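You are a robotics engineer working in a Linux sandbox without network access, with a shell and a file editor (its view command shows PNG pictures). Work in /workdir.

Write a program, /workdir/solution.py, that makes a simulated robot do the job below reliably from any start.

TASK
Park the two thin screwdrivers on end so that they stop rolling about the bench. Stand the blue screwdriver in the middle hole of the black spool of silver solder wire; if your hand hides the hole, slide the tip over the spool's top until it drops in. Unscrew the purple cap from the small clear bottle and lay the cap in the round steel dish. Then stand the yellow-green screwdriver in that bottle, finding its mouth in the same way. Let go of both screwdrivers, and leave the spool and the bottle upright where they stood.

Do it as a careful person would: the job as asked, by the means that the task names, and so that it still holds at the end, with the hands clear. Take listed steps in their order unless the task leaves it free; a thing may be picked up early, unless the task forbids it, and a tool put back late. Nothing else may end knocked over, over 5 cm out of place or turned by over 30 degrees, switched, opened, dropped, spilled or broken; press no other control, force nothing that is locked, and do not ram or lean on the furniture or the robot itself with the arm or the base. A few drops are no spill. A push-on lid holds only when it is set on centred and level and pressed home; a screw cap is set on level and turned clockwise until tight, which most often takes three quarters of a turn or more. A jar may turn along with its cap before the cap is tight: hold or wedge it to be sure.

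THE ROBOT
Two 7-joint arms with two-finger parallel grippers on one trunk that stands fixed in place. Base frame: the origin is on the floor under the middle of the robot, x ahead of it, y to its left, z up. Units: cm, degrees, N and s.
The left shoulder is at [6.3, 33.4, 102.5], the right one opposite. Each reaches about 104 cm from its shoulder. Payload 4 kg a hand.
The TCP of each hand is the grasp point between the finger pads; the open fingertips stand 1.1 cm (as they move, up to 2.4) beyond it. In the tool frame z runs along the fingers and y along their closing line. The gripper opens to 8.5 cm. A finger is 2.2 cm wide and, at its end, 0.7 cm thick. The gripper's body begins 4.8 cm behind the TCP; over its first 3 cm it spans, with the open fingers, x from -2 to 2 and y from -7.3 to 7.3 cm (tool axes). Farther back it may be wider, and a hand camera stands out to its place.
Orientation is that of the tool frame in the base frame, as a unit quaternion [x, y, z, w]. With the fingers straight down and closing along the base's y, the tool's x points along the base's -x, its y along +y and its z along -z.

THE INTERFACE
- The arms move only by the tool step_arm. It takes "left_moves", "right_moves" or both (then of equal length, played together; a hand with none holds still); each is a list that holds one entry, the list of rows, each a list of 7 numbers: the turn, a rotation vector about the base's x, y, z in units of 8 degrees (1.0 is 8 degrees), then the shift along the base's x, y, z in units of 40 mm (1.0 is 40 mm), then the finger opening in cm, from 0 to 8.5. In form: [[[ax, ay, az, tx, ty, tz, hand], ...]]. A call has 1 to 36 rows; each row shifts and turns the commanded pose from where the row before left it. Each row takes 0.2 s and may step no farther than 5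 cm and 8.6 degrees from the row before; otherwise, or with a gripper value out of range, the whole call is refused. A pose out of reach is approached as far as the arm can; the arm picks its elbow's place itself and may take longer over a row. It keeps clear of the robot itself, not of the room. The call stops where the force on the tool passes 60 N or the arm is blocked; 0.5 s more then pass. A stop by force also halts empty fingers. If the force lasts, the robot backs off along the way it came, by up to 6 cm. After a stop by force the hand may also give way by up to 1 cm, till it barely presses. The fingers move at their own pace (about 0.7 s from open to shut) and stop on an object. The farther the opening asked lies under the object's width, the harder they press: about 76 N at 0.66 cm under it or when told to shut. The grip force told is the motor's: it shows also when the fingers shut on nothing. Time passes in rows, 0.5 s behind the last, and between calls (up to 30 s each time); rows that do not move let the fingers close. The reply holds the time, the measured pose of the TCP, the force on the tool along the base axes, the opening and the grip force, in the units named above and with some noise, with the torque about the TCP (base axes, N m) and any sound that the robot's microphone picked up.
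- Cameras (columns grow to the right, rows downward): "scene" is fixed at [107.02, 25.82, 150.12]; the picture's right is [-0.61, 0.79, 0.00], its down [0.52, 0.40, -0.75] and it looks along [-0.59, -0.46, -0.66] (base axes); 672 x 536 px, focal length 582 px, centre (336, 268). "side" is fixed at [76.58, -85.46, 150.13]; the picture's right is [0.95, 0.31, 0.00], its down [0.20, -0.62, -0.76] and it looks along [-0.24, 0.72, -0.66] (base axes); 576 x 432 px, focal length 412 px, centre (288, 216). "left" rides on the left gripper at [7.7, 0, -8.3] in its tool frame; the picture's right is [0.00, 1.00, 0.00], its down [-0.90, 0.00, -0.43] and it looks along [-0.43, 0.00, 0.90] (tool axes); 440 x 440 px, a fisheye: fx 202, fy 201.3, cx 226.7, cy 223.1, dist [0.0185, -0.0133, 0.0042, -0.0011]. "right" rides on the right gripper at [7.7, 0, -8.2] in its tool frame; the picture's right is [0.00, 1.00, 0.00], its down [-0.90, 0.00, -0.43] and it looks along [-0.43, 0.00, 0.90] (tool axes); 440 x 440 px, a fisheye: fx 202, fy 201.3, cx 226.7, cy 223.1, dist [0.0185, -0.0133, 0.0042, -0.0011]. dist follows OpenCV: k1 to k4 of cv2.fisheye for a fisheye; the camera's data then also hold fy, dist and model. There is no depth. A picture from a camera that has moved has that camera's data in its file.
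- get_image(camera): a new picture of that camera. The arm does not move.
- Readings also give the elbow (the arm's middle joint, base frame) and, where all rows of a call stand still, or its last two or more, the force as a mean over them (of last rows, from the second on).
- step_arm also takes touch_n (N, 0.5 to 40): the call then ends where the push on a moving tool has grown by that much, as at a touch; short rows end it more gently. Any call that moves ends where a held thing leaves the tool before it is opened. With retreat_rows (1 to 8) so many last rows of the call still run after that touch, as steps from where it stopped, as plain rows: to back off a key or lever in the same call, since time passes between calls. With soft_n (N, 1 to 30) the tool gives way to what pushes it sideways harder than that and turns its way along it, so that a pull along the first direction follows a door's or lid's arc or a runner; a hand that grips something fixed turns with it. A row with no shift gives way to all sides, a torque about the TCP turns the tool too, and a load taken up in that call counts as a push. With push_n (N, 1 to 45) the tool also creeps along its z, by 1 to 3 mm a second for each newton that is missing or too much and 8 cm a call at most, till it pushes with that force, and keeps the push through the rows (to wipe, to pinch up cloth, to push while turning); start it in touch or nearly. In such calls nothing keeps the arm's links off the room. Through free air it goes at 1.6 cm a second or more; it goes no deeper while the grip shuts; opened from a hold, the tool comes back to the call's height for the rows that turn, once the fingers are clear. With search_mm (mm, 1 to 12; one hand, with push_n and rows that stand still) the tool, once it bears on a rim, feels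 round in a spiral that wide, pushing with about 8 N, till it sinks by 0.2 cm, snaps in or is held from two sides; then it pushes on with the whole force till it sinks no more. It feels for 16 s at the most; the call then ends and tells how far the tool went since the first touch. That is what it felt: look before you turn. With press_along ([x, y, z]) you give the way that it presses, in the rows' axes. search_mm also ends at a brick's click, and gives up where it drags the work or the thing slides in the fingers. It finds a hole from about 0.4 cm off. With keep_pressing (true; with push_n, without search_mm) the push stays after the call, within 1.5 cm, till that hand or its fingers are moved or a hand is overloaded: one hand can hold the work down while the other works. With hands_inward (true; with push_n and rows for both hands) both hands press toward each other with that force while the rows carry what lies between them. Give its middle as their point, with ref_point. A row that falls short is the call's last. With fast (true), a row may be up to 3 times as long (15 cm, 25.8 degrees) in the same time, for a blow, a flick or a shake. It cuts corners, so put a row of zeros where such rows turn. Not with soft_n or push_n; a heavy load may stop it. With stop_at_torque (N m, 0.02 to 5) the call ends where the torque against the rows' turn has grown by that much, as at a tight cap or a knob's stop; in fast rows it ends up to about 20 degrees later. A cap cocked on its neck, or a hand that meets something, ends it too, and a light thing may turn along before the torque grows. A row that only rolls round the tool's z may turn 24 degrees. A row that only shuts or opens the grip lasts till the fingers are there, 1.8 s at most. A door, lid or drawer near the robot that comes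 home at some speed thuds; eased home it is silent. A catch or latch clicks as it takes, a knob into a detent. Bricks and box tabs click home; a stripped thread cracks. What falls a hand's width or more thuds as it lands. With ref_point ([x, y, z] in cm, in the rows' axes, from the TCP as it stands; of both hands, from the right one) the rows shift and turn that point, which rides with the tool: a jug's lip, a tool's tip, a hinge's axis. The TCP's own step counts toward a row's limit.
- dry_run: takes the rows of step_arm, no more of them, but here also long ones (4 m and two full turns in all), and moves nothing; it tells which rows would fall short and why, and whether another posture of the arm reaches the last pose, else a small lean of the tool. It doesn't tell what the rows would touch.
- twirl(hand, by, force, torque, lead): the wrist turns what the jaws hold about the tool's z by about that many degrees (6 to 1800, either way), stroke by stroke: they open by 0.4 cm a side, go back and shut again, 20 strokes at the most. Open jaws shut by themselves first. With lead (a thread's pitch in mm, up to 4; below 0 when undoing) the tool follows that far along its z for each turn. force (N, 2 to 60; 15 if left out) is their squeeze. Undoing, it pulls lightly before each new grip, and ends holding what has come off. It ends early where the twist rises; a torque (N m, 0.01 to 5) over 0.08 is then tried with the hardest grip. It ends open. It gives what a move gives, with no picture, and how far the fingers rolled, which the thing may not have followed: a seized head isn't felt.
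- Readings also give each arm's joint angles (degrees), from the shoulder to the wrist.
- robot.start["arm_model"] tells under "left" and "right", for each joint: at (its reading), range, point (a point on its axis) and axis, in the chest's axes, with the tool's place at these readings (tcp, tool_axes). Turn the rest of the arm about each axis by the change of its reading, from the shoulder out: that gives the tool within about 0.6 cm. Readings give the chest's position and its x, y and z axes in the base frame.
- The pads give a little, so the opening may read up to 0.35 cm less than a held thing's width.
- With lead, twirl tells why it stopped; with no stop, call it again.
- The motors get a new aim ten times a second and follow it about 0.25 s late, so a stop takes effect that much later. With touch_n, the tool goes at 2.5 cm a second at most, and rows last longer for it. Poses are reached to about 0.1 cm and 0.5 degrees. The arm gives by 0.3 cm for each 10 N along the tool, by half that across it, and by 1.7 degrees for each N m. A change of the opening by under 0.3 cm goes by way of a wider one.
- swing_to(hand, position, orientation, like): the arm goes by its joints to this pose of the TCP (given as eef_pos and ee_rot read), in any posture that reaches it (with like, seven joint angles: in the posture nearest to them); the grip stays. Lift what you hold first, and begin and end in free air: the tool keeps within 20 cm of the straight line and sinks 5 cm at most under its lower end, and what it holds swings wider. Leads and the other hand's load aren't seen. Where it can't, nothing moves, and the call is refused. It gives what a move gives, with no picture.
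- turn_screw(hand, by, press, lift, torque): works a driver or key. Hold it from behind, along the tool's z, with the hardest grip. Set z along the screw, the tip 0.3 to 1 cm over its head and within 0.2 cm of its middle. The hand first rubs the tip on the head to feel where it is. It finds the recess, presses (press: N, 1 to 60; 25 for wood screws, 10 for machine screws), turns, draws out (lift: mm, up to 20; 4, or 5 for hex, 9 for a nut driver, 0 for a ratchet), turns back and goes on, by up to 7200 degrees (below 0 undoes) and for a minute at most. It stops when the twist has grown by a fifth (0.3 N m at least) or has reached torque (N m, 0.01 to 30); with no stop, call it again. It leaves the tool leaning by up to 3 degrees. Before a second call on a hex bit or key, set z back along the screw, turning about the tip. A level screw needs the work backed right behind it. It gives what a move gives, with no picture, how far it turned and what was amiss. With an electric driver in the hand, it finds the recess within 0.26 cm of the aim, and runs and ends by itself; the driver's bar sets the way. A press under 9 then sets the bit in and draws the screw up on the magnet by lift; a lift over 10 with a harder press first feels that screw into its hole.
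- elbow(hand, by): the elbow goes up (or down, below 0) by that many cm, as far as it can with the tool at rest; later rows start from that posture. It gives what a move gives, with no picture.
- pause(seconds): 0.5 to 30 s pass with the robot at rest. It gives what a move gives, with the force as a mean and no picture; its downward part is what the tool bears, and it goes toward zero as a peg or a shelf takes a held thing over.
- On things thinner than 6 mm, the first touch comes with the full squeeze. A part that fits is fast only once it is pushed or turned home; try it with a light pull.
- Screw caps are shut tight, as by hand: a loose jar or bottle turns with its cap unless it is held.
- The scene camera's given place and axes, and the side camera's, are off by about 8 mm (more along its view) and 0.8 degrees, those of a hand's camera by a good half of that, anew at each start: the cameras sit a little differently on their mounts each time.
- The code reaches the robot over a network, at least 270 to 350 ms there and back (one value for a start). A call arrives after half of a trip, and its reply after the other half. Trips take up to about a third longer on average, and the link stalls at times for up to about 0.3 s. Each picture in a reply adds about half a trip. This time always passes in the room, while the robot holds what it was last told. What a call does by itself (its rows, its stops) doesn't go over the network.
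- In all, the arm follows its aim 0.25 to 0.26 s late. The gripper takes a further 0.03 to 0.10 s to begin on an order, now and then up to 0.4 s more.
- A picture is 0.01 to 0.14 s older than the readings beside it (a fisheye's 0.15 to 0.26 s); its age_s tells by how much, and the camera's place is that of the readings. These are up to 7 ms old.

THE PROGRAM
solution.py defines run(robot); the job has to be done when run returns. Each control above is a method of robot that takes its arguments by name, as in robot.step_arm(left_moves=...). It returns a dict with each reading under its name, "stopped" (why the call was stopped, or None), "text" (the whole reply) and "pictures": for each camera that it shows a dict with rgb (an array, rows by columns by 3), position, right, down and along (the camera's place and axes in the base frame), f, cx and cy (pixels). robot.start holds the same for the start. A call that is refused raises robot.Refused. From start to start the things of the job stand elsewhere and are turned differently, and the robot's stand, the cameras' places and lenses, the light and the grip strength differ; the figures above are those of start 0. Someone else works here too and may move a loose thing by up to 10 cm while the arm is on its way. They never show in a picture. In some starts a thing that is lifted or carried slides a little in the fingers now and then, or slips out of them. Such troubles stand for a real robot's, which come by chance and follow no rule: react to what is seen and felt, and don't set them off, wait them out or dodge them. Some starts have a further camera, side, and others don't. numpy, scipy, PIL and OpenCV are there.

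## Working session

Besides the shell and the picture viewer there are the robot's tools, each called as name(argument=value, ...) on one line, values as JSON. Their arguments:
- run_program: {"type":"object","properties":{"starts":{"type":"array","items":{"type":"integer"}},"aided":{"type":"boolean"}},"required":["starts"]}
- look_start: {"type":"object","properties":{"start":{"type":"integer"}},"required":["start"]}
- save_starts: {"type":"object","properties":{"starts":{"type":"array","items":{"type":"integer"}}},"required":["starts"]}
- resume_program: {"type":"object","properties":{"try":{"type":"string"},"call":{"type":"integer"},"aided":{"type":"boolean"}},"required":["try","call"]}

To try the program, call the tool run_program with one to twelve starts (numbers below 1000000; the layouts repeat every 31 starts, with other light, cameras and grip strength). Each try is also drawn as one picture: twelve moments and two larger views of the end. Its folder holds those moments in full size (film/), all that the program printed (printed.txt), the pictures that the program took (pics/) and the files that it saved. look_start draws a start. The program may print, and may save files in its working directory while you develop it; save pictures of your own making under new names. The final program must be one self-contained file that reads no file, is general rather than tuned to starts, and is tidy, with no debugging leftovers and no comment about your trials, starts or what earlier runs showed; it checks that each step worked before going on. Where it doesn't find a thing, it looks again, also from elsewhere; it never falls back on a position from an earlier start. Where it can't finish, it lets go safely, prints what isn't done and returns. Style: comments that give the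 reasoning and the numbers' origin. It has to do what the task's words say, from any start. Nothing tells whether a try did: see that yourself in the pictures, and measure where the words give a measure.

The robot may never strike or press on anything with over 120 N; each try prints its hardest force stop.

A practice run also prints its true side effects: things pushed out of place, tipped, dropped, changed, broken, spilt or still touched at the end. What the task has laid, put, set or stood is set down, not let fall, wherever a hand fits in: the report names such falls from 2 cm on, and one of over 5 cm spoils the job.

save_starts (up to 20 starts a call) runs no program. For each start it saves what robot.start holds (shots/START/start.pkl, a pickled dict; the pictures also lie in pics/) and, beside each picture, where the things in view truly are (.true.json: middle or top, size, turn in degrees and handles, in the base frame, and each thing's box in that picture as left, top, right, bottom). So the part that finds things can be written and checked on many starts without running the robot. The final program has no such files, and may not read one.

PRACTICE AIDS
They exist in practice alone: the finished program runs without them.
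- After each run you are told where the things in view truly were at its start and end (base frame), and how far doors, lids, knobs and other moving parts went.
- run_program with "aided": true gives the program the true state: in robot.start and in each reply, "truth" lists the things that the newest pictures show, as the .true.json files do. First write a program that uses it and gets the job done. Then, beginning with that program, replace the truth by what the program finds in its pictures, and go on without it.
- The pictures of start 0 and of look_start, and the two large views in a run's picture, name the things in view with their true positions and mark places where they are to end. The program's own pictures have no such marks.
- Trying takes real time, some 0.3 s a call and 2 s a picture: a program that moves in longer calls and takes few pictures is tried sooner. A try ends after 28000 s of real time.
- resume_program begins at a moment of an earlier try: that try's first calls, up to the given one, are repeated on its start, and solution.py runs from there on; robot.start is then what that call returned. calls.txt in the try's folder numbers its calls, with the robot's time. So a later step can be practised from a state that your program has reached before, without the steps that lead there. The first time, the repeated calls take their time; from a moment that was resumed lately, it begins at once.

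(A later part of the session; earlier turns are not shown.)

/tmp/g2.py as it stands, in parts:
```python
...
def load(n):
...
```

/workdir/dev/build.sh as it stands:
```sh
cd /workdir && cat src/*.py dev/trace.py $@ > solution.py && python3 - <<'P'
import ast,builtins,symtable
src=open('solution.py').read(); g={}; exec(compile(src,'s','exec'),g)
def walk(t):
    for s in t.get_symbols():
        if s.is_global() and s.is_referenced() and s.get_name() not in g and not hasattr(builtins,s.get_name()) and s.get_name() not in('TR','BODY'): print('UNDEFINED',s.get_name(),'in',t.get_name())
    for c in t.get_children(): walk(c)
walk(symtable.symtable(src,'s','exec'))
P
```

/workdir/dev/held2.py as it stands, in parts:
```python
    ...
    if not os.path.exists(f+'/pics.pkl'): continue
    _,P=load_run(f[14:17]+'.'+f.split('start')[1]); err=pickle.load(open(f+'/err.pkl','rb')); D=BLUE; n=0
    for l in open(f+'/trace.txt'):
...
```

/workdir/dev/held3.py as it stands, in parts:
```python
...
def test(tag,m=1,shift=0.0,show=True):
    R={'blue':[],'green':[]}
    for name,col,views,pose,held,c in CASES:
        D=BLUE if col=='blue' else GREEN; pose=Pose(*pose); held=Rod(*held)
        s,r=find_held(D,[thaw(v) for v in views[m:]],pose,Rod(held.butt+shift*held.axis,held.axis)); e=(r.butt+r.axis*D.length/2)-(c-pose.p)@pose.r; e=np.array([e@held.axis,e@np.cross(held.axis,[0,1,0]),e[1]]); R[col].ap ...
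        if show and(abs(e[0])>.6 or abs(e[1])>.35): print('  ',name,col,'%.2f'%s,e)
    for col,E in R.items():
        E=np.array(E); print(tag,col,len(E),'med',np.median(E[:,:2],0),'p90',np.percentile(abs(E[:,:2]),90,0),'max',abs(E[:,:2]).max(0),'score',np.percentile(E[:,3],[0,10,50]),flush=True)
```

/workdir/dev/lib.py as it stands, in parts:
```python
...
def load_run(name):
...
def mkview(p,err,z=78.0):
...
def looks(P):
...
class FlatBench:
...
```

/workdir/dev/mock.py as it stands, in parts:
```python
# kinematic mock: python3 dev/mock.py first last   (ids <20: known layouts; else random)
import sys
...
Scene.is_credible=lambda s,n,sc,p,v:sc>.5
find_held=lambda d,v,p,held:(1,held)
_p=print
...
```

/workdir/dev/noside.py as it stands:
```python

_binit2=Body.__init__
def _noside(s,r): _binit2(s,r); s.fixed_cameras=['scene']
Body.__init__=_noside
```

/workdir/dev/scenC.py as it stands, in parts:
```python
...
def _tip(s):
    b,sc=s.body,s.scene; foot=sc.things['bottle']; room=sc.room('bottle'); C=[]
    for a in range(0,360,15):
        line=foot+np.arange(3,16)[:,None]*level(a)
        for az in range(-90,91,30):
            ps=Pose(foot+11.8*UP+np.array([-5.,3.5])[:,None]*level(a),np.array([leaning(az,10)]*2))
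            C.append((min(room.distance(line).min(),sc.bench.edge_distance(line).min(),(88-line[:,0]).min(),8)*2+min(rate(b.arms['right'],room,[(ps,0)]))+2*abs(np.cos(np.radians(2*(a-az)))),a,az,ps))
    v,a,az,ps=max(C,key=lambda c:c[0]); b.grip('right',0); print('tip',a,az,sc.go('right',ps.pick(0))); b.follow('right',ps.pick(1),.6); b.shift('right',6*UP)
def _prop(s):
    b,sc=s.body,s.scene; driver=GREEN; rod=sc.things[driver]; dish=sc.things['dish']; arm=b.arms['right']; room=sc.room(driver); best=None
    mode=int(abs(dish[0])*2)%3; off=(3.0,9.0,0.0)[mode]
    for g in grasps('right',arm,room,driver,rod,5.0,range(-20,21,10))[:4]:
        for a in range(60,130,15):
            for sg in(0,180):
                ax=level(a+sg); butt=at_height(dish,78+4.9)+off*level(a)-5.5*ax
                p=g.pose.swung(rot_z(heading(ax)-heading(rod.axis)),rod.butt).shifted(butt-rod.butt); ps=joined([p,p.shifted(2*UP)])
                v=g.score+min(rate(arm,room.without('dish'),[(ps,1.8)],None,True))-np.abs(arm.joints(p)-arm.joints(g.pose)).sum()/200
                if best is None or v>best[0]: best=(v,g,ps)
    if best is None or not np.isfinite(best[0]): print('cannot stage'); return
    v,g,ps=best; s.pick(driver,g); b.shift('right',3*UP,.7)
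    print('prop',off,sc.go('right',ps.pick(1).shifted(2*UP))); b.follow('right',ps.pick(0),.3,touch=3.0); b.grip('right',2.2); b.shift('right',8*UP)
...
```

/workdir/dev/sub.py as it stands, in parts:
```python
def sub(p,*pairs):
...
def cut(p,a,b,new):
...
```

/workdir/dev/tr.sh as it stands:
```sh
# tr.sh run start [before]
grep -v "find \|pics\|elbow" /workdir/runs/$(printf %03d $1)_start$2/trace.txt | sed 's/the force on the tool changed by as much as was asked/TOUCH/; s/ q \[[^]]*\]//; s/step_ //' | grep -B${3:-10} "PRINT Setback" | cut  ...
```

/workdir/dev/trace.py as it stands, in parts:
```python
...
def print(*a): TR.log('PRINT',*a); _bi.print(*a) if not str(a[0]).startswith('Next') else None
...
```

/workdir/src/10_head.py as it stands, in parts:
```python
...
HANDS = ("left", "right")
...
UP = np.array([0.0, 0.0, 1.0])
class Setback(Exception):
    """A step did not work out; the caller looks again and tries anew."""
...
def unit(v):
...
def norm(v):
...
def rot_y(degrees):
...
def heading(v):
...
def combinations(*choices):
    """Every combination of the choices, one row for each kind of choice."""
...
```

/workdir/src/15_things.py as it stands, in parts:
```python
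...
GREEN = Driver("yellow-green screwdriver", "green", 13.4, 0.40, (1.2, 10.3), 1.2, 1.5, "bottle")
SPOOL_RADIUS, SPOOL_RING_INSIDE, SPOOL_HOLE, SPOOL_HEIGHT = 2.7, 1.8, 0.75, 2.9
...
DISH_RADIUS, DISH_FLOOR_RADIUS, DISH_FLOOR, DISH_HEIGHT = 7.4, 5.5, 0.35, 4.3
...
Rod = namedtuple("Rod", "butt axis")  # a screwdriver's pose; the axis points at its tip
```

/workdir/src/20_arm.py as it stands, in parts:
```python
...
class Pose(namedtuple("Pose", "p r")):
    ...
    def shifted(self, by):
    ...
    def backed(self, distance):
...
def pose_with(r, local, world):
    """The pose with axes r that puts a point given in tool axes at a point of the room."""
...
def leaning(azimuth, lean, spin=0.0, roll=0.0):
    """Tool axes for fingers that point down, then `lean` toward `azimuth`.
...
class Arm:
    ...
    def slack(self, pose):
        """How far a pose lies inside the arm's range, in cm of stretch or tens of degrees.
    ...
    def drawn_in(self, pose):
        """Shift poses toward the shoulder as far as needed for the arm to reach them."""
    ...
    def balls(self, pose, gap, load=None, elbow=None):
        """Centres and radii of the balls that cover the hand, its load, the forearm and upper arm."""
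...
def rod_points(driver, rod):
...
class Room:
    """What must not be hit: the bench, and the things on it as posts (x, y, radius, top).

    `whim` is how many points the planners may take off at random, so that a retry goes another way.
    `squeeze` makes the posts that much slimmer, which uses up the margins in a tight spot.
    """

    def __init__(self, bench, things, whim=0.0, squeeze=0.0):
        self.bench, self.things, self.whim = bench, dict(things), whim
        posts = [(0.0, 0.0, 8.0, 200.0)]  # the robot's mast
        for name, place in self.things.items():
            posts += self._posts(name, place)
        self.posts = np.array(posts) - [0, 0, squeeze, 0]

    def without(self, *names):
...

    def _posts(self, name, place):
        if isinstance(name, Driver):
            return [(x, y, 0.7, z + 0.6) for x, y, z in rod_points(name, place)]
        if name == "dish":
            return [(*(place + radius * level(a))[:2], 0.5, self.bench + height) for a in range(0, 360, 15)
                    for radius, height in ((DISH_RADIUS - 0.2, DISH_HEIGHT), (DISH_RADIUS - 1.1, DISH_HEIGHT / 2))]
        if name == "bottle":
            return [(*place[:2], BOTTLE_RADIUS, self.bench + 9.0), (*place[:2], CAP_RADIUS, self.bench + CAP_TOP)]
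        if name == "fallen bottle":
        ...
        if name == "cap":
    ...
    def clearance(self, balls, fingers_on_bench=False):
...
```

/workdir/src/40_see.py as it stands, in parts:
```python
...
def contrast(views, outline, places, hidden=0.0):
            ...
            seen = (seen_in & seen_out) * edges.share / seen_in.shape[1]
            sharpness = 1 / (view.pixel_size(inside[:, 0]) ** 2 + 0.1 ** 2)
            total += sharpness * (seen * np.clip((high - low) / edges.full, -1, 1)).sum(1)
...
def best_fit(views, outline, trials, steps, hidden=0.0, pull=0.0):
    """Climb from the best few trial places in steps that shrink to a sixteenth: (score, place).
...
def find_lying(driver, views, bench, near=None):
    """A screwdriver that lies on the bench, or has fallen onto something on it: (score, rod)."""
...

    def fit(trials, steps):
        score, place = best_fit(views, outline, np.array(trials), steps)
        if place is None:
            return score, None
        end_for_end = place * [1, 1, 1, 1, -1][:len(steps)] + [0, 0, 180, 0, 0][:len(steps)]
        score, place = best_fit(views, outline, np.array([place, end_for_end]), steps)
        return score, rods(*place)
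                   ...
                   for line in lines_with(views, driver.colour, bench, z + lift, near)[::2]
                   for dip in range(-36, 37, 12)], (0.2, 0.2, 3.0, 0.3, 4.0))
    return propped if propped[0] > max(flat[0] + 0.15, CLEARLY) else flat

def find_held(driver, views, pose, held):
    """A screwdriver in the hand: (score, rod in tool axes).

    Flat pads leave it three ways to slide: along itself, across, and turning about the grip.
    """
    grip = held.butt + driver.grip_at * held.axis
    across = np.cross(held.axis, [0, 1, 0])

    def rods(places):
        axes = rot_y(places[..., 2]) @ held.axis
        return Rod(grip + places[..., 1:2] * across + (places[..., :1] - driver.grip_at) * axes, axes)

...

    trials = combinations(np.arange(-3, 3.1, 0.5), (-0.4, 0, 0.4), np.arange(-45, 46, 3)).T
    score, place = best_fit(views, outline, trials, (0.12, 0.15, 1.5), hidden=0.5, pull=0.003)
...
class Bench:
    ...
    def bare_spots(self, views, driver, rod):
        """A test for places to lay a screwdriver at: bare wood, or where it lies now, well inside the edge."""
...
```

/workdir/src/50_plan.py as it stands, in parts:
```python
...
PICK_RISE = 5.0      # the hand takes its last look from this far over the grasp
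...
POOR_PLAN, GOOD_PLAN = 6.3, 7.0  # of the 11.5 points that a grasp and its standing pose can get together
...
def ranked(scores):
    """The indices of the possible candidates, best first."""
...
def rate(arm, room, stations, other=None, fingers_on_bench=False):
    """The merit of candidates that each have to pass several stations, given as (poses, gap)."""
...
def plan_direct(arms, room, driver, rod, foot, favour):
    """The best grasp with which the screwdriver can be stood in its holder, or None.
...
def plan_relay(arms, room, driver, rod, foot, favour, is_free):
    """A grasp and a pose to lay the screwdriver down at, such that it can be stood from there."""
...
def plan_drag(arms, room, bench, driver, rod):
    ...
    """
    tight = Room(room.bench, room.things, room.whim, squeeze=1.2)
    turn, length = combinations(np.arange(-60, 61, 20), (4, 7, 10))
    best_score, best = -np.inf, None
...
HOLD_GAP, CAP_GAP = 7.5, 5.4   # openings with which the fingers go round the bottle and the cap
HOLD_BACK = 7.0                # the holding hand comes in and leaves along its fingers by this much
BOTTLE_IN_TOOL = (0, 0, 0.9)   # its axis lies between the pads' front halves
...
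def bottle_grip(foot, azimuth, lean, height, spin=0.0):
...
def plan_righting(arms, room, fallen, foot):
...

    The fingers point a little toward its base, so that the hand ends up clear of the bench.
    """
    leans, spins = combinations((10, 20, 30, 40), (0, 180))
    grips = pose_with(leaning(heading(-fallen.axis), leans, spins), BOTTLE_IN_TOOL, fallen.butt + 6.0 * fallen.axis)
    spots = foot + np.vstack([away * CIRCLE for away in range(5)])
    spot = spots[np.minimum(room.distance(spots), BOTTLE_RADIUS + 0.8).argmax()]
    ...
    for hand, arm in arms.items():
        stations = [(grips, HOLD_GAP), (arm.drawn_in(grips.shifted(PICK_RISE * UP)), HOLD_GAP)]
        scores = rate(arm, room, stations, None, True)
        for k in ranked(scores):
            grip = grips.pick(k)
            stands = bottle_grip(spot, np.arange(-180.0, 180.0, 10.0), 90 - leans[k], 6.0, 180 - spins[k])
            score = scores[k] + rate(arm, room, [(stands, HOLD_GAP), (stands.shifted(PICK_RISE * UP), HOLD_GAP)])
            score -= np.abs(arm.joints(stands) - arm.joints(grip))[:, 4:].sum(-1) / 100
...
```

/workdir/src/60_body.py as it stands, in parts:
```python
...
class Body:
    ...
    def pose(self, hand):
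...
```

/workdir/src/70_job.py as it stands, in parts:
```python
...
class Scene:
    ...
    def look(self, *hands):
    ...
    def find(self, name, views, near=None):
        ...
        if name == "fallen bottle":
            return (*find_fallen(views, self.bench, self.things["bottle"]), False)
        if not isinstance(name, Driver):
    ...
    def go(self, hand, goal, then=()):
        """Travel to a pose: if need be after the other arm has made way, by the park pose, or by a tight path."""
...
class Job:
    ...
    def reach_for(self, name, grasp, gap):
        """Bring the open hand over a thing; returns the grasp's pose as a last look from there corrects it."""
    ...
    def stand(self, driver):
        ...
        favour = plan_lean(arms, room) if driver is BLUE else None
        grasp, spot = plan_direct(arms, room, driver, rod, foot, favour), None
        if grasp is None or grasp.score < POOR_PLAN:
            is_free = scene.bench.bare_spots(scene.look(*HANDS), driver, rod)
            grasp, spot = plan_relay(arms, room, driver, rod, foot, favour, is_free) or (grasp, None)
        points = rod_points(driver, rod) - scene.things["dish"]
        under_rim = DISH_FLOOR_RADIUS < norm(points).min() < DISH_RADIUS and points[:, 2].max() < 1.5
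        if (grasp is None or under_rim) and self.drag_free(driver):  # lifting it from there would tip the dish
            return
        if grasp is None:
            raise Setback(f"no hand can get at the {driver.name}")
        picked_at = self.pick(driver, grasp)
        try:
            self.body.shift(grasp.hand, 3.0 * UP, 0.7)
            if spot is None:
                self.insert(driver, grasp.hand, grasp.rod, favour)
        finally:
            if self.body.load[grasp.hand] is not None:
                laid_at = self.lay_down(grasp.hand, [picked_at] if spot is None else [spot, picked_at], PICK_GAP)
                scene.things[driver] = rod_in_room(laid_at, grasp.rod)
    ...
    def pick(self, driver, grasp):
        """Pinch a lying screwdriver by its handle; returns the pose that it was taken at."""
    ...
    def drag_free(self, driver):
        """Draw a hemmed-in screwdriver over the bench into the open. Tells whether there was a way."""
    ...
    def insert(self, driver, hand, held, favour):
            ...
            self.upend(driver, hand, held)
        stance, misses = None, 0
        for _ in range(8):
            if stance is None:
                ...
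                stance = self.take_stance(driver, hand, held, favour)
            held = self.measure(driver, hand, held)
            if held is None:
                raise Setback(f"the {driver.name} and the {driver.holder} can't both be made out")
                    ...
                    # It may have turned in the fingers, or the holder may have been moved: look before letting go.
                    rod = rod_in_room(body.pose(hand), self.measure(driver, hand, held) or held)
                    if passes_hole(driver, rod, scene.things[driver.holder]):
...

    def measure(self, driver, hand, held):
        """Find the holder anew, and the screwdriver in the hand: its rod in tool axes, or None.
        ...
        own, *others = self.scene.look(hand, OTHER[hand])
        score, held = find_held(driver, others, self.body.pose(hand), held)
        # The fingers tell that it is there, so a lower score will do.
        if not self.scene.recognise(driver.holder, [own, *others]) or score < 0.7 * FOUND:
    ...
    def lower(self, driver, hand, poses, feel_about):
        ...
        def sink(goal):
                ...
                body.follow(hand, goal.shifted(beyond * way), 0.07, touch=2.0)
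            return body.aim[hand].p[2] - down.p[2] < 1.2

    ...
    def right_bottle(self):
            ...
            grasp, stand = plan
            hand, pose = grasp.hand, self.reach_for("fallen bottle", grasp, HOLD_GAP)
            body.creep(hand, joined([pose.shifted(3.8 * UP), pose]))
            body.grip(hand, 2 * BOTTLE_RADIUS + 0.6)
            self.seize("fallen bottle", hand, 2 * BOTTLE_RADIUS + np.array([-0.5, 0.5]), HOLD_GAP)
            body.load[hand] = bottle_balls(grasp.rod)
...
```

```bash
cd /workdir && cat > /tmp/e.py <<'E'
exec(open('/workdir/dev/sub.py').read())
sub('src/40_see.py',
('''def find_held(driver, views, pose, held):
    """A screwdriver in the hand: (score, rod in tool axes).

    Flat pads leave it three ways to slide: along itself, across, and turning about the grip.
    """
    grip = held.butt + driver.grip_at * held.axis
    across = np.cross(held.axis, [0, 1, 0])

    def rods(places):
        axes = rot_y(places[..., 2]) @ held.axis
        return Rod(grip + places''','''def find_held(driver, views, pose, pinch, axis):
    """A screwdriver held at the point `pinch` and last seen along `axis`: (score, rod), all in tool axes.

    Flat pads leave it three ways to slide: along itself, across, and turning about the pinch.
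    """
    across = np.cross(axis, [0, 1, 0])

    def rods(places):
        axes = rot_y(places[..., 2]) @ axis
        return Rod(pinch + places'''),
('np.arange(-3, 3.1, 0.5), (-0.4, 0, 0.4), np.arange(-45, 46, 3)','np.arange(-2, 2.1, 0.5), (-0.4, 0, 0.4), np.arange(-54, 55, 3)'))
sub('src/70_job.py',
('''        stance, misses = None, 0
''','''        pinch = held.butt + driver.grip_at * held.axis
        stance, misses = None, 0
'''),
('held = self.measure(driver, hand, held)\n','held = self.measure(driver, hand, pinch, held.axis)\n'),
('self.measure(driver, hand, held) or held','self.measure(driver, hand, pinch, held.axis) or held'),
('def measure(self, driver, hand, held):','def measure(self, driver, hand, pinch, axis):'),
('self.body.pose(hand), held)\n        # The fingers tell','self.body.pose(hand), pinch, axis)\n        # The fingers tell'),
('return body.aim[hand].p[2] - down.p[2] < 1.2','return body.aim[hand].p[2] - down.p[2] < SPOOL_HEIGHT / 2  # nearer to the floor than to any top'))
sub('dev/mock.py',('find_held=lambda d,v,p,held:(1,held)','find_held=lambda d,v,p,pinch,axis:(1,Rod(pinch-d.grip_at*axis,axis))'))
sub('dev/held3.py',('Rod(held.butt+shift*held.axis,held.axis))','held.butt+(D.grip_at+shift)*held.axis,held.axis)'))
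E
python3 /tmp/e.py; python3 -c "
exec(open('/workdir/dev/held3.py').read()); test('new')"; grep -n "find fallen\|plan_right" runs/021_start95/trace.txt runs/021_start99/trace.txt runs/021_start97/trace.txt runs/021_start100/trace.txt | awk -F: 'c[$1]++<3' | cut -c1-260
```

```text
   18_start64:46 blue 0.58 [-0.66 -0.07 -0.03]
   18_start65:38 blue 0.55 [-0.61 -0.19 -0.02]
   19_start76:31 blue 0.53 [-0.7   0.06 -0.02]
   19_start76:34 blue 0.51 [-0.76 -0.09  0.03]
   20_start93:113 green 0.19 [-0.74  0.04  0.03]
   21_start98:83 green 0.17 [-0.9   0.14  0.03]
new blue 103 med [-0.26  0.  ] p90 [0.44 0.19] max [0.76 0.3 ] score [0.35 0.45 0.59]
new green 90 med [-0.03  0.04] p90 [0.38 0.14] max [0.9  0.29] score [0.16 0.25 0.58]
runs/021_start95/trace.txt:555:[438]    find fallen bottle all (0.56 ([ 73.86 -18.06  80.35] [0.2  0.98 0.  ]) False)
runs/021_start95/trace.txt:563:[438]    plan_righting None 0.0s
runs/021_start95/trace.txt:666:[525]    find fallen bottle all (0.55 ([ 73.94 -18.08  80.35] [0.19 0.98 0.  ]) False)
runs/021_start99/trace.txt:571:[459]    find fallen bottle all (0.65 ([ 71.11 -20.29  80.4 ] [0.59 0.81 0.  ]) False)
runs/021_start99/trace.txt:594:[469]    plan_righting None 0.0s
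runs/021_start99/trace.txt:694:[553]    find fallen bottle all (0.66 ([ 71.14 -20.29  80.4 ] [0.59 0.81 0.  ]) False)
runs/021_start97/trace.txt:371:[320]    find fallen bottle all (0.50 ([ 70.53 -28.23  80.4 ] [-1.   -0.03  0.  ]) False)
runs/021_start97/trace.txt:379:[320]    plan_righting ((1.34 left P[ 63.95 -28.4   81.09]z[ 0.64  0.02 -0.77] ([ 4.6  -0.    4.76] [-0.77 -0.   -0.64])) P[ 71.74 -27.78  84.58]z[ 0.26 -0.72 -0.64]) 0.0s
runs/021_start97/trace.txt:504:[430]    find fallen bottle all (0.48 ([ 70.51 -28.27  80.4 ] [-1.   -0.02  0.  ]) False)
runs/021_start100/trace.txt:352:[303]    find fallen bottle all (0.54 ([56.82 -6.2  80.36] [0.65 0.76 0.  ]) False)
runs/021_start100/trace.txt:360:[303]    plan_righting ((5.75 left P[60.98 -1.28 81.14]z[-0.32 -0.38 -0.87] ([-5.2 -0.   3.9] [ 0.87 -0.   -0.5 ])) P[55.07 -7.93 84.41]z[ 0.66  0.56 -0.5 ]) 0.0s
runs/021_start100/trace.txt:472:[399]    find fallen bottle all (0.55 ([56.8  -6.2  80.36] [0.65 0.76 0.  ]) False)
```

```bash
cd /workdir && cat > /tmp/t.py <<'E'
exec(open('/workdir/dev/lib.py').read())
fallen=Rod(np.array([73.86,-18.06,80.35]),unit([.2,.98,0])); foot=np.array([73.5,-19.5,78])
room=Room(78,{'dish':np.array([67.9,-39.3,78]),'spool':np.array([71.7,18.9,78])})
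leans, spins = combinations((0,10, 20, 30, 40), (0, 180))
grips = pose_with(leaning(heading(-fallen.axis), leans, spins), BOTTLE_IN_TOOL, fallen.butt + 6.0 * fallen.axis)
for h,arm in ARMS.items():
    print(h,arm.slack(grips),room.clearance(arm.balls(grips,HOLD_GAP),True))
    for k in range(10):
        stands = bottle_grip(foot, np.arange(-180.0, 180.0, 10.0), 90 - leans[k], 6.0, 180 - spins[k]); print(leans[k],spins[k],arm.slack(stands).max(),rate(arm, room, [(stands, HOLD_GAP), (stands.shifted(PICK_RISE * UP), HOLD_GAP)]).max())
E
python3 /tmp/t.py
```

```text
left [-10.08 -10.08  -8.16  -8.16  -6.52  -6.52  -5.23  -5.23  -4.36  -4.36] [5.3  5.3  5.23 5.23 5.01 5.01 4.65 4.65 4.16 3.07]
0.0 0.0 3.963960897654624 -inf
0.0 180.0 3.4345585669096437 -inf
10.0 0.0 4.070755064330763 -inf
10.0 180.0 4.011567246490261 4.717365699484418
20.0 0.0 3.510785115054304 -inf
20.0 180.0 3.510785115054304 5.75
30.0 0.0 2.994402407262703 5.257695154586742
30.0 180.0 2.994402407262703 5.75
40.0 0.0 3.0900995754924 5.75
40.0 180.0 3.0900995754924 5.75
right [  0.24   0.24  -2.45  -2.45  -5.25  -5.25  -8.06  -8.06 -10.81 -10.81] [5.3  5.3  5.23 5.23 5.01 5.01 4.65 4.65 4.16 3.07]
0.0 0.0 2.8685078508744466 -inf
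0.0 180.0 2.3866765045994525 -inf
10.0 0.0 3.996457512064778 -inf
10.0 180.0 2.9802953562016086 4.717365699484418
20.0 0.0 4.592275795796176 -inf
20.0 180.0 3.5001695858430053 5.75
30.0 0.0 4.543008538350426 5.257695154586742
30.0 180.0 4.262588997396399 5.75
40.0 0.0 4.258296937525076 5.75
40.0 180.0 4.258296937525076 5.75
```

```bash
cd /workdir && cat > /tmp/e.py <<'E'
exec(open('/workdir/dev/sub.py').read())
sub('src/50_plan.py',
('''    The fingers point a little toward its base, so that the hand ends up clear of the bench.
    """
    leans, spins = combinations((10, 20, 30, 40), (0, 180))
    grips = pose_with(leaning(heading(-fallen.axis), leans, spins), BOTTLE_IN_TOOL, fallen.butt + 6.0 * fallen.axis)
''','''    The fingers point a little toward its base, so that the hand ends up clear of the bench. They take it
    0.5 cm less deep than usual, so that they may roll round it by 16 degrees without meeting the bench.
    """
    leans, spins, rolls = combinations((10, 20, 30, 40), (0, 180), (0, -8, 8, -16, 16))
    axes = leaning(heading(-fallen.axis), leans, spins, rolls)
    grips = pose_with(axes, BOTTLE_IN_TOOL, fallen.butt + 6.0 * fallen.axis).backed(0.5)
'''),
('''        stations = [(grips, HOLD_GAP), (arm.drawn_in(grips.shifted(PICK_RISE * UP)), HOLD_GAP)]
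        scores = rate(arm, room, stations, None, True)
        for k in ranked(scores):
            grip = grips.pick(k)
            stands = bottle_grip(spot, np.arange(-180.0, 180.0, 10.0), 90 - leans[k], 6.0, 180 - spins[k])
''','''        stations = [(grips, FALLEN_GAP), (arm.drawn_in(grips.shifted(PICK_RISE * UP)), FALLEN_GAP)]
        scores = rate(arm, room, stations, None, True) - 0.1 * np.abs(rolls)
        for k in ranked(scores):
            grip = grips.pick(k)
            stands = bottle_grip(spot, np.arange(-180.0, 180.0, 10.0), 90 - leans[k], 6.0, 180 - spins[k]).backed(0.5)
'''),
('''HOLD_BACK = 7.0 ''','''FALLEN_GAP = 6.2               # and round the bottle when it lies on the bench
HOLD_BACK = 7.0 '''),
('''    tight = Room(room.bench, room.things, room.whim, squeeze=1.2)
''','''    tight = room.squeezed()
'''))
sub('src/20_arm.py',
('''    `squeeze` makes the posts that much slimmer, which uses up the margins in a tight spot.
''',''),
('''    def _posts(self''','''    def squeezed(self):
        """The same with slimmer posts, which uses up the planners' margins in a tight spot."""
        return Room(self.bench, self.things, self.whim, squeeze=1.2)

    def _posts(self'''))
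cut('src/70_job.py','''        grasp, spot = plan_direct(arms, room, driver, rod, foot, favour), None''','''        picked_at = self.pick(driver, grasp)''','''        grasp, spot = plan_direct(arms, room, driver, rod, foot, favour), None

        def relay(room):
            is_free = scene.bench.bare_spots(scene.look(*HANDS), driver, rod)
            return plan_relay(arms, room, driver, rod, foot, favour, is_free) or (grasp, None)

        if grasp is None or grasp.score < POOR_PLAN:
            grasp, spot = relay(room)
        points = rod_points(driver, rod) - scene.things["dish"]
        on_bench = points[:, 2].max() < 1.5
        under_rim = norm(points).min() < DISH_RADIUS  # lifting it from there would tip the dish
        if on_bench and (grasp is None or under_rim) and self.drag_free(driver):
            return
        if grasp is None:
            grasp, spot = relay(room.without("cap").squeezed())
        if grasp is None:
            raise Setback(f"no hand can get at the {driver.name}")
''')
sub('src/70_job.py',
('''self.bench, self.things["bottle"]), False)''','''self.bench, self.things["bottle"] if near is None else near), False)'''))
E
cat dev/sub.py; python3 /tmp/e.py; sed -n '/def stand(self/,/def straddle/p' src/70_job.py
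```

```text
def sub(p,*pairs):
    p='/workdir/'+p; s=open(p).read()
    for a,b in pairs:
        assert s.count(a)==1,(p,s.count(a),a); s=s.replace(a,b)
    open(p,'w').write(s)
def cut(p,a,b,new):
    p='/workdir/'+p; s=open(p).read(); i=s.index(a); j=s.index(b,i+1) if b else len(s)
    open(p,'w').write(s[:i]+new+s[j:])
    def stand(self, driver):
        """Stand a lying screwdriver in its holder, or first lay it where a hand can do that."""
        scene, arms = self.scene, self.body.arms
        room, rod, foot = scene.room(driver), scene.things[driver], scene.things[driver.holder]
        favour = plan_lean(arms, room) if driver is BLUE else None
        grasp, spot = plan_direct(arms, room, driver, rod, foot, favour), None

        def relay(room):
            is_free = scene.bench.bare_spots(scene.look(*HANDS), driver, rod)
            return plan_relay(arms, room, driver, rod, foot, favour, is_free) or (grasp, None)

        if grasp is None or grasp.score < POOR_PLAN:
            grasp, spot = relay(room)
        points = rod_points(driver, rod) - scene.things["dish"]
        on_bench = points[:, 2].max() < 1.5
        under_rim = norm(points).min() < DISH_RADIUS  # lifting it from there would tip the dish
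        if on_bench and (grasp is None or under_rim) and self.drag_free(driver):
            return
        if grasp is None:
            grasp, spot = relay(room.without("cap").squeezed())
        if grasp is None:
            raise Setback(f"no hand can get at the {driver.name}")
        picked_at = self.pick(driver, grasp)
        try:
            self.body.shift(grasp.hand, 3.0 * UP, 0.7)
            if spot is None:
                self.insert(driver, grasp.hand, grasp.rod, favour)
        finally:
            if self.body.load[grasp.hand] is not None:
                laid_at = self.lay_down(grasp.hand, [picked_at] if spot is None else [spot, picked_at], PICK_GAP)
                scene.things[driver] = rod_in_room(laid_at, grasp.rod)

    def straddle(self, driver, grasp, gap):
```

```bash
cd /workdir && cat > /tmp/e.py <<'E'
exec(open('/workdir/dev/sub.py').read())
sub('src/70_job.py',
('''        on_bench = points[:, 2].max() < 1.5
''','''        on_bench = points[:, 2].max() < 1.5 and norm(points).min() > DISH_FLOOR_RADIUS
'''),
('self.reach_for("fallen bottle", grasp, HOLD_GAP)','self.reach_for("fallen bottle", grasp, FALLEN_GAP)'),
('np.array([-0.5, 0.5]), HOLD_GAP)','np.array([-0.5, 0.5]), FALLEN_GAP)'))
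sub('dev/scenC.py',("b.grip('right',0); print('tip',a,az,sc.go('right',ps.pick(0)));","b.grip('right',0)\n    if not np.isfinite(v) or not sc.go('right',ps.pick(0)): return print('cannot tip')\n    print('tip',a,az);"),
("off=(3.0,9.0,0.0)[mode]","off=(3.0,9.0,8.0)[mode]"))
E
python3 /tmp/e.py; sh dev/build.sh dev/noside.py dev/scenC.py
```

```text
(no output)
```

run_program(starts=[95,97,99,100], aided=true)

```text
start 95: the program ran to its end; ended at 1887 s after 1309 calls; force stops 0; side effects: rinse bottle tipped; rinse bottle was pushed out of place; picture: runs/022_start95/film.png
truly, at the start (base frame, cm): blue screwdriver middle [79.2, -4.7, 78.5], turned -50.0 degrees; solder spool middle [71.7, 18.9, 79.4], turned 28.0 degrees; small clear bottle middle [73.5, -19.5, 83.6], turned 180.0 degrees; steel parts dish middle [67.9, -39.3, 80.1], turned -23.0 degrees; green screwdriver middle [61.8, 0.4, 78.4], turned 83.0 degrees; lid middle [73.5, -19.5, 88.6], turned 180.0 degrees
truly, at the end (base frame, cm): blue screwdriver middle [73.3, 20.4, 83.3], turned -40.0 degrees; solder spool middle [71.8, 18.9, 79.4], turned 28.0 degrees; small clear bottle middle [79.8, -20.1, 80.4], turned 78.0 degrees; steel parts dish middle [67.9, -39.3, 80.1], turned -23.0 degrees; green screwdriver middle [61.8, 0.4, 78.4], turned 83.0 degrees; lid middle [68.0, -39.3, 79.3], turned 165.0 degrees; usb plug middle [89.6, 61.5, 110.0], turned 108.0 degrees; charging cable middle [93.6, 25.6, 78.2]
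truly, parts that move: charger switch turns from -9 (shut) to 9 (open) degrees: -9 at the start, -9 to -9 on the way, -9 at the end; top bench drawer unit drawer slides from 0 (shut) to 273 (open) mm: 0 at the start, 0 to 0 on the way, 0 at the end
Setback: the fingers missed the blue screwdriver.
tip 75 -30
Setback: the left hand has lost what it held.
Setback: no hand can stand the bottle up.
Setback: no hand can stand the bottle up.
Setback: no hand can stand the bottle up.
Setback: no hand can stand the bottle up.
Setback: no hand can stand the bottle up.
Setback: no hand can stand the bottle up.
Setback: no hand can stand the bottle up.
Setback: no hand can stand the bottle up.
Setback: no hand can stand the bottle up.
Setback: no hand can stand the bottle up.
Not done: stand the fallen bottle up again; stand the yellow-green screwdriver in the bottle.
calls 1309 pics 394 cpu 87

start 97: the program ran to its end; ended at 841 s after 556 calls; force stops 0; side effects: none; picture: runs/022_start97/film.png
truly, at the start (base frame, cm): blue screwdriver middle [57.2, -23.3, 78.5], turned -60.0 degrees; solder spool middle [62.6, -1.5, 79.4], turned 49.0 degrees; small clear bottle middle [72.0, -28.4, 83.6], turned 78.0 degrees; steel parts dish middle [68.2, -41.5, 80.1], turned -94.0 degrees; green screwdriver middle [69.7, -18.2, 78.4], turned -60.0 degrees; lid middle [72.0, -28.4, 88.6], turned 78.0 degrees
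truly, at the end (base frame, cm): blue screwdriver middle [61.9, -0.2, 83.2], turned 29.0 degrees; solder spool middle [62.6, -1.5, 79.4], turned 49.0 degrees; small clear bottle middle [72.1, -28.4, 83.6], turned -163.0 degrees; steel parts dish middle [77.9, -42.4, 80.1], turned -92.0 degrees; green screwdriver middle [72.0, -28.9, 85.1], turned -20.0 degrees; lid middle [78.1, -42.2, 79.3], turned 62.0 degrees; charging cable middle [88.6, 30.6, 78.2]; usb plug middle [84.6, 66.5, 110.0], turned 108.0 degrees
truly, parts that move: charger switch turns from -9 (shut) to 9 (open) degrees: -9 at the start, -9 to -9 on the way, -9 at the end; heater knob turns from 0 (shut) to 120 (open) degrees: 0 at the start, 0 to 0 on the way, 0 at the end
Setback: the dish has moved.
tip 210 -60
prop 3.0 True
Done: both screwdrivers stand and the cap lies in the dish.
calls 556 pics 148 cpu 40

start 99: the program ran to its end; ended at 884 s after 562 calls; force stops 0; side effects: none; picture: runs/022_start99/film.png
truly, at the start (base frame, cm): blue screwdriver middle [73.0, -9.2, 78.5], turned -151.0 degrees; solder spool middle [61.5, 7.6, 79.4], turned -89.0 degrees; small clear bottle middle [70.4, -21.7, 83.6], turned 129.0 degrees; steel parts dish middle [71.2, -50.7, 80.1], turned 93.0 degrees; green screwdriver middle [72.1, 2.8, 78.4], turned 119.0 degrees; lid middle [70.4, -21.7, 88.6], turned 129.0 degrees
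truly, at the end (base frame, cm): blue screwdriver middle [61.5, 9.1, 83.1], turned -10.0 degrees; solder spool middle [61.5, 7.6, 79.4], turned -89.0 degrees; small clear bottle middle [70.0, -22.0, 83.6], turned 170.0 degrees; steel parts dish middle [71.2, -50.7, 80.1], turned 93.0 degrees; green screwdriver middle [70.2, -22.4, 85.1], turned -150.0 degrees; lid middle [71.3, -50.8, 79.3], turned 104.0 degrees; usb plug middle [84.6, 56.5, 110.0], turned 108.0 degrees; earbud middle [86.7, 55.3, 112.1], turned 130.0 degrees; thick usb cable middle [84.9, 55.9, 121.7]; charging cable middle [88.6, 20.6, 78.2]; neckband pod middle [88.0, 61.5, 105.9], turned 141.0 degrees; usb plug middle [92.7, 58.4, 106.6], turned 129.0 degrees
truly, parts that move: charger switch turns from -9 (shut) to 9 (open) degrees: -9 at the start, -9 to -9 on the way, -9 at the end
Setback: the fingers missed the blue screwdriver.
tip 60 -30
prop 9.0 True
Done: both screwdrivers stand and the cap lies in the dish.
calls 562 pics 162 cpu 54

start 100: the program ran to its end; ended at 938 s after 633 calls; force stops 0; side effects: none; picture: runs/022_start100/film.png
truly, at the start (base frame, cm): blue screwdriver middle [73.4, 6.6, 78.5], turned 47.0 degrees; solder spool middle [67.8, 28.9, 79.4], turned -71.0 degrees; small clear bottle middle [55.8, -7.4, 83.6], turned -30.0 degrees; steel parts dish middle [68.0, -31.4, 80.1], turned 91.0 degrees; green screwdriver middle [72.7, -4.6, 78.4], turned -38.0 degrees; lid middle [55.8, -7.4, 88.6], turned -30.0 degrees
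truly, at the end (base frame, cm): blue screwdriver middle [66.3, 28.5, 83.1], turned -52.0 degrees; solder spool middle [67.8, 28.9, 79.4], turned -71.0 degrees; small clear bottle middle [55.3, -7.5, 83.6], turned -36.0 degrees; steel parts dish middle [68.0, -31.4, 80.1], turned 91.0 degrees; green screwdriver middle [73.3, -23.5, 81.4], turned -28.0 degrees; lid middle [68.2, -31.3, 79.3], turned -117.0 degrees; thick usb cable middle [84.9, 55.9, 121.7]; earbud middle [87.6, 55.3, 120.3], turned 127.0 degrees; earphone cable middle [86.9, 55.4, 122.1]; usb plug middle [86.0, 57.1, 121.7], turned 139.0 degrees; charging cable middle [88.6, 20.6, 78.2]
truly, parts that move: charger switch turns from -9 (shut) to 9 (open) degrees: -9 at the start, -9 to -9 on the way, -9 at the end; heater knob turns from 0 (shut) to 120 (open) degrees: 0 at the start, 0 to 0 on the way, 0 at the end
tip 45 -60
prop 9.0 True
Setback: the yellow-green screwdriver has moved.
Setback: the yellow-green screwdriver has moved.
Setback: the yellow-green screwdriver has moved.
Setback: the yellow-green screwdriver has moved.
Setback: the yellow-green screwdriver has moved.
Setback: the yellow-green screwdriver has moved.
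Setback: the yellow-green screwdriver has moved.
Setback: the yellow-green screwdriver has moved.
Setback: the yellow-green screwdriver has moved.
Setback: the yellow-green screwdriver has moved.
Not done: stand the yellow-green screwdriver in the bottle.
calls 633 pics 222 cpu 88
```

```bash
cd /workdir && sh dev/tr.sh 22 99 9 | head -12; sh dev/tr.sh 22 95 16 | head -36; grep "find green\|pics\|PRINT\|plan_" runs/022_start100/trace.txt | sed -n '/prop 9/,$p' | head -30 | cut -c1-200
```

```text
[67]    find_standing (0.13 ([63.22 10.84 88.93] [-0.17 -0.35 -0.92])) 0.3s
[68]     TRUTH blue screwdriver [73.0, -9.2, 78.5] -> [63.7, -11.3, 78.5] -124.0 1
[68]   r 9 4.0 t 118.3 [74.62, -12.27, 81.03] F [-0.2, 1.6, 0.8] g 3.16  
[69]   r 18 2.5 t 121.8 [74.59, -12.31, 80.48] F [0.2, 0.1, 0.5] g 3.16  stopped in row 13 (right hand): TOUCH
[71]   r 2  t 124.4 [74.6, -12.28, 80.6] F [0.0, -0.5, 0.8] g 3.16  
[72]   r 1  t 125.8 [74.57, -12.21, 80.52] F [-0.09, 0.01, -0.03] g 1.7  
[73]   r 1  t 127.1 [74.58, -12.21, 80.54] F [-0.1, -0.37, 0.05] g 0.0  
[74]   r 1  t 128.5 [74.58, -12.21, 80.54] F [-0.38, -0.06, -0.1] g 3.23  
[75]   r 6  t 130.6 [74.62, -12.28, 85.5] F [-0.1, 0.0, -0.4] g 3.23  
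[75] PRINT Setback: the fingers missed the blue screwdriver.
[57]   r 1  t 100.7 [59.0, -30.0, 106.48] F [-0.01, -0.16, 0.33] g 3.19  
[58]   r 6  t 102.7 [69.47, -17.1, 100.55] F [0.5, -0.2, -0.7] g 3.19  
[60]   r 6  t 106.2 [80.05, -4.23, 94.45] F [0.2, -0.2, -0.5] g 3.19  
[61]    go True 0.0s
[65]    find_standing (0.06 ([73.68 20.31 88.49] [-0.18 -0.25 -0.95])) 0.3s
[66]   r 3  t 111.7 [80.06, -4.22, 85.9] F [0.1, -0.6, 0.8] g 3.19  
[67]    go True 0.0s
[71]    find_standing (0.07 ([70.5  22.1  88.23] [ 0.22 -0.32 -0.92])) 0.3s
[72]     TRUTH blue screwdriver [79.2, -4.7, 78.5] -> [79.5, 2.7, 78.5] -62.0 1
[72]   r 9 4.0 t 118.4 [79.84, -4.37, 81.31] F [0.7, 0.8, 0.2] g 3.19  
[73]   r 18 2.5 t 122.1 [79.89, -4.31, 80.57] F [-1.0, 0.0, -0.1] g 3.19  stopped in row 14 (right hand): TOUCH
[75]   r 2  t 124.7 [79.83, -4.34, 80.69] F [-0.5, -0.4, 0.6] g 3.19  
[76]   r 1  t 126.0 [79.83, -4.33, 80.65] F [-0.02, 0.04, 0.17] g 1.61  
[77]   r 1  t 127.3 [79.83, -4.33, 80.67] F [0.23, 0.11, 0.13] g 0.0  
[78]   r 1  t 128.7 [79.83, -4.33, 80.67] F [0.05, -0.04, -0.06] g 3.22  
[79]   r 6  t 130.8 [79.87, -4.27, 85.7] F [0.1, 0.1, 0.1] g 3.22  
[79] PRINT Setback: the fingers missed the blue screwdriver.
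--
[395]    go True 0.0s
[400]   l 11 4.0 t 609.7 [75.16, -11.59, 81.31] F [-0.3, -1.3, 0.3] g 6.2  
[401]   l 1  t 611.0 [75.16, -11.59, 81.33] F [-0.07, -0.08, 0.04] g 5.41  
[402]   l 1  t 613.0 [75.16, -11.58, 81.32] F [0.25, -0.1, -0.13] g 4.81  
[403]   l 5  t 614.8 [75.11, -11.68, 84.38] F [-1.1, 0.8, -0.9] g 4.81  
[403] >> lay_down 
[404]   r 6  t 617.0 [65.75, -28.11, 99.11] F [-0.2, 0.5, 0.8] g 8.53  
[405]   r 7  t 619.1 [62.22, -29.04, 103.04] F [0.8, -0.2, -0.7] g 8.53  
[406]   r 6  t 621.1 [59.05, -29.92, 106.51] F [-1.0, 0.5, -0.9] g 8.53  
[407]   l 7  t 623.4 [67.07, -7.14, 86.99] F [0.7, 0.6, -1.0] g 4.76  
[408]   l 6  t 625.6 [68.78, -8.4, 88.33] F [-0.1, 0.8, 0.2] g 4.76  
[409]     TRUTH small clear bottle [69.1, -8.4, 86.8] -> [81.2, -20.7, 82.1] 74.0 96
[409]   l 7  t 628.0 [72.45, -19.86, 87.84] F [-0.4, 0.4, -0.3] g 3.71  
[410]     TRUTH small clear bottle [81.2, -20.7, 82.1] -> [79.8, -20.2, 80.4] 78.0 90
[410]    go True 0.1s
[411]   l 8 2.5 t 629.3 [72.45, -19.86, 87.84] F [1.0, 0.0, 0.4] g 0.0  stopped in row 1 (left hand): the held thing left the tool; the commanded pose is now the measured one
[412] PRINT Setback: the left hand has lost what it held.
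--
[372] PRINT prop 9.0 True
[382]   pics 102 (le ri sc) survey
[382]    find green all (0.67 ([ 76.04 -17.8   78.19] [-0.4  -0.81  0.43]) False)
[382] PRINT Next: stand the yellow-green screwdriver in the bottle.
[382]    plan_direct None 0.0s
[386]   pics 105 (le ri sc) start
[386]    plan_direct (10.66 left P[69.94 -1.9  80.63]z[-0.04 -0.34 -0.94] ([-2.04  0.    1.71] [ 0.94 -0.    0.34])) 0.1s
[386]    plan_relay ((4.31 right P[ 74.5  -20.92  82.38]z[ 0.04  0.07 -1.  ] ([3.12 0.   4.46] [-0.87 -0.   -0.5 ])) P[69.55 -5.47 80.63]z[ 0.05  0.5  -0.87]) 0.3s
[394]   pics 108 (le ri sc) pick
[394]    find green near (0.66 ([ 76.08 -17.89  78.19] [-0.41 -0.8   0.44]) False)
[400]   pics 111 (le ri sc) pick
[400]    find green near (0.80 ([ 76.   -18.03  78.17] [-0.34 -0.69  0.64]) False)
[400] PRINT Setback: the yellow-green screwdriver has moved.
[407]   pics 114 (le ri sc) survey
[407]    find green near (0.67 ([ 76.01 -17.8   78.16] [-0.39 -0.81  0.44]) False)
[407] PRINT Next: stand the yellow-green screwdriver in the bottle.
[407]    plan_direct None 0.0s
[411]   pics 117 (le ri sc) start
[411]    plan_direct (10.67 left P[69.94 -1.86 80.63]z[-0.04 -0.34 -0.94] ([-2.04  0.    1.71] [ 0.94 -0.    0.34])) 0.1s
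[411]    plan_relay ((4.31 right P[ 74.53 -20.86  82.4 ]z[ 0.03  0.06 -1.  ] ([3.12 0.   4.46] [-0.87 -0.   -0.5 ])) P[69.57 -5.44 80.63]z[ 0.05  0.5  -0.87]) 0.3s
[419]   pics 120 (le ri sc) pick
[419]    find green near (0.67 ([ 76.02 -17.92  78.1 ] [-0.39 -0.79  0.47]) False)
[425]   pics 123 (le ri sc) pick
[425]    find green near (0.80 ([ 75.95 -18.09  77.75] [-0.33 -0.67  0.67]) False)
[425] PRINT Setback: the yellow-green screwdriver has moved.
[432]   pics 126 (le ri sc) survey
[432]    find green near (0.67 ([ 76.05 -17.8   78.21] [-0.4  -0.81  0.43]) False)
[432] PRINT Next: stand the yellow-green screwdriver in the bottle.
[432]    plan_direct None 0.0s
[436]   pics 129 (le ri sc) start
```

```bash
cd /workdir && cat > /tmp/t.py <<'E'
exec(open('/workdir/dev/lib.py').read())
src=open('/workdir/src/40_see.py').read()
VAR={'base':src,'hid':src.replace("np.array(trials), steps)\n        if place","np.array(trials), steps,.5*(len(steps)>3))\n        if place").replace("end_for_end]), steps)","end_for_end]), steps,.5*(len(steps)>3))"),
'even':src.replace("** 2 + 0.1 ** 2)","** 2 + 0.25 ** 2)")}
for name in ('21.96','22.97','22.99','22.100'):
    f,P=load_run(name); err=pickle.load(open(f+'/err.pkl','rb')); n=0
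    for g in looks(P):
        if g[0]['tag'] not in('survey','pick','drag_free'): continue
        c=np.array(g[-1]['truth']['green screwdriver']['centre'])
        if not 79<c[2]<84 or n>3: continue
        n+=1; V=[mkview(p,err) for p in g]; print(name,g[0]['i'],g[0]['tag'],end=' ')
        for k,s in VAR.items():
            exec(s); s,r=find_lying(GREEN,V,FlatBench(),c); print(k,'%.2f'%s,r.butt+6.7*r.axis-c,'%.2f'%r.axis[2],end=' ')
        print()
E
python3 /tmp/t.py
```

```text
21.96 74 survey base 0.65 [ 0.16 -0.15 -0.13] 0.12 hid 0.65 [ 0.16 -0.15 -0.13] 0.12 even 0.66 [ 0.18 -0.17 -0.15] 0.12 
21.96 83 drag_free base 0.64 [ 0.14 -0.26 -0.24] 0.10 hid 0.64 [ 0.14 -0.28 -0.28] 0.10 even 0.66 [ 0.14 -0.26 -0.25] 0.10 
21.96 86 drag_free base 0.65 [2.71 0.73 2.77] 0.48 hid 0.61 [ 0.19 -0.56 -0.32] 0.11 even 0.66 [2.62 0.44 2.37] -0.19 
21.96 89 survey base 0.66 [ 0.22 -0.19 -0.04] 0.13 hid 0.66 [ 0.22 -0.19 -0.04] 0.13 even 0.66 [ 0.21 -0.19 -0.06] 0.14 
22.97 112 survey base 0.61 [-0.02  0.2   0.06] -0.20 hid 0.61 [-0.02  0.2   0.06] -0.20 even 0.58 [-0.02  0.19  0.06] -0.20 
22.97 121 pick base 0.57 [-0.08  0.3   0.11] -0.22 hid 0.57 [-0.08  0.3   0.11] -0.22 even 0.56 [-0.08  0.3   0.12] -0.22 
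22.97 124 pick base 0.55 [-0.11  0.27  0.08] -0.23 hid 0.55 [-0.11  0.27  0.08] -0.23 even 0.54 [-0.1   0.26  0.07] -0.24 
22.99 120 survey base 0.75 [-0.05 -0.09  0.14] -0.35 hid 0.75 [-0.05 -0.09  0.14] -0.35 even 0.75 [-0.06 -0.06  0.16] -0.35 
22.99 129 pick base 0.77 [ 0.02 -0.01  0.19] -0.36 hid 0.77 [ 0.02 -0.01  0.19] -0.36 even 0.76 [ 0.   -0.03  0.14] -0.36 
22.99 132 pick base 0.78 [ 0.04 -0.07  0.08] -0.36 hid 0.78 [ 0.04 -0.07  0.08] -0.36 even 0.77 [ 0.02 -0.07  0.05] -0.36 
22.100 102 survey base 0.67 [ 0.06  0.28 -0.36] 0.43 hid 0.67 [ 0.06  0.28 -0.36] 0.43 even 0.66 [ 0.08  0.28 -0.37] 0.43 
22.100 108 pick base 0.66 [-0.01  0.24 -0.3 ] 0.42 hid 0.66 [-0.01  0.24 -0.3 ] 0.42 even 0.66 [ 0.12  0.31 -0.16] 0.47 
22.100 111 pick base 0.79 [0.47 0.92 0.72] 0.67 hid 0.75 [ 0.05  0.25 -0.34] 0.43 even 0.79 [0.46 0.93 0.71] 0.67 
22.100 114 survey base 0.68 [ 0.09  0.3  -0.28] 0.44 hid 0.68 [ 0.09  0.3  -0.28] 0.44 even 0.68 [ 0.13  0.32 -0.29] 0.45 
```

```bash
cd /workdir && cat > /tmp/e.py <<'E'
exec(open('/workdir/dev/sub.py').read())
sub('src/40_see.py',
('''    def fit(trials, steps):
        score, place = best_fit(views, outline, np.array(trials), steps)''','''    def fit(trials, steps, hidden=0.0):
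        score, place = best_fit(views, outline, np.array(trials), steps, hidden)'''),
('np.array([place, end_for_end]), steps)','np.array([place, end_for_end]), steps, hidden)'),
('(0.2, 0.2, 3.0, 0.3, 4.0))','(0.2, 0.2, 3.0, 0.3, 4.0), hidden=0.5)'))
E
python3 /tmp/e.py; cat src/*.py > backup/v022.py; sh dev/build.sh dev/noside.py
```

```text
(no output)
```

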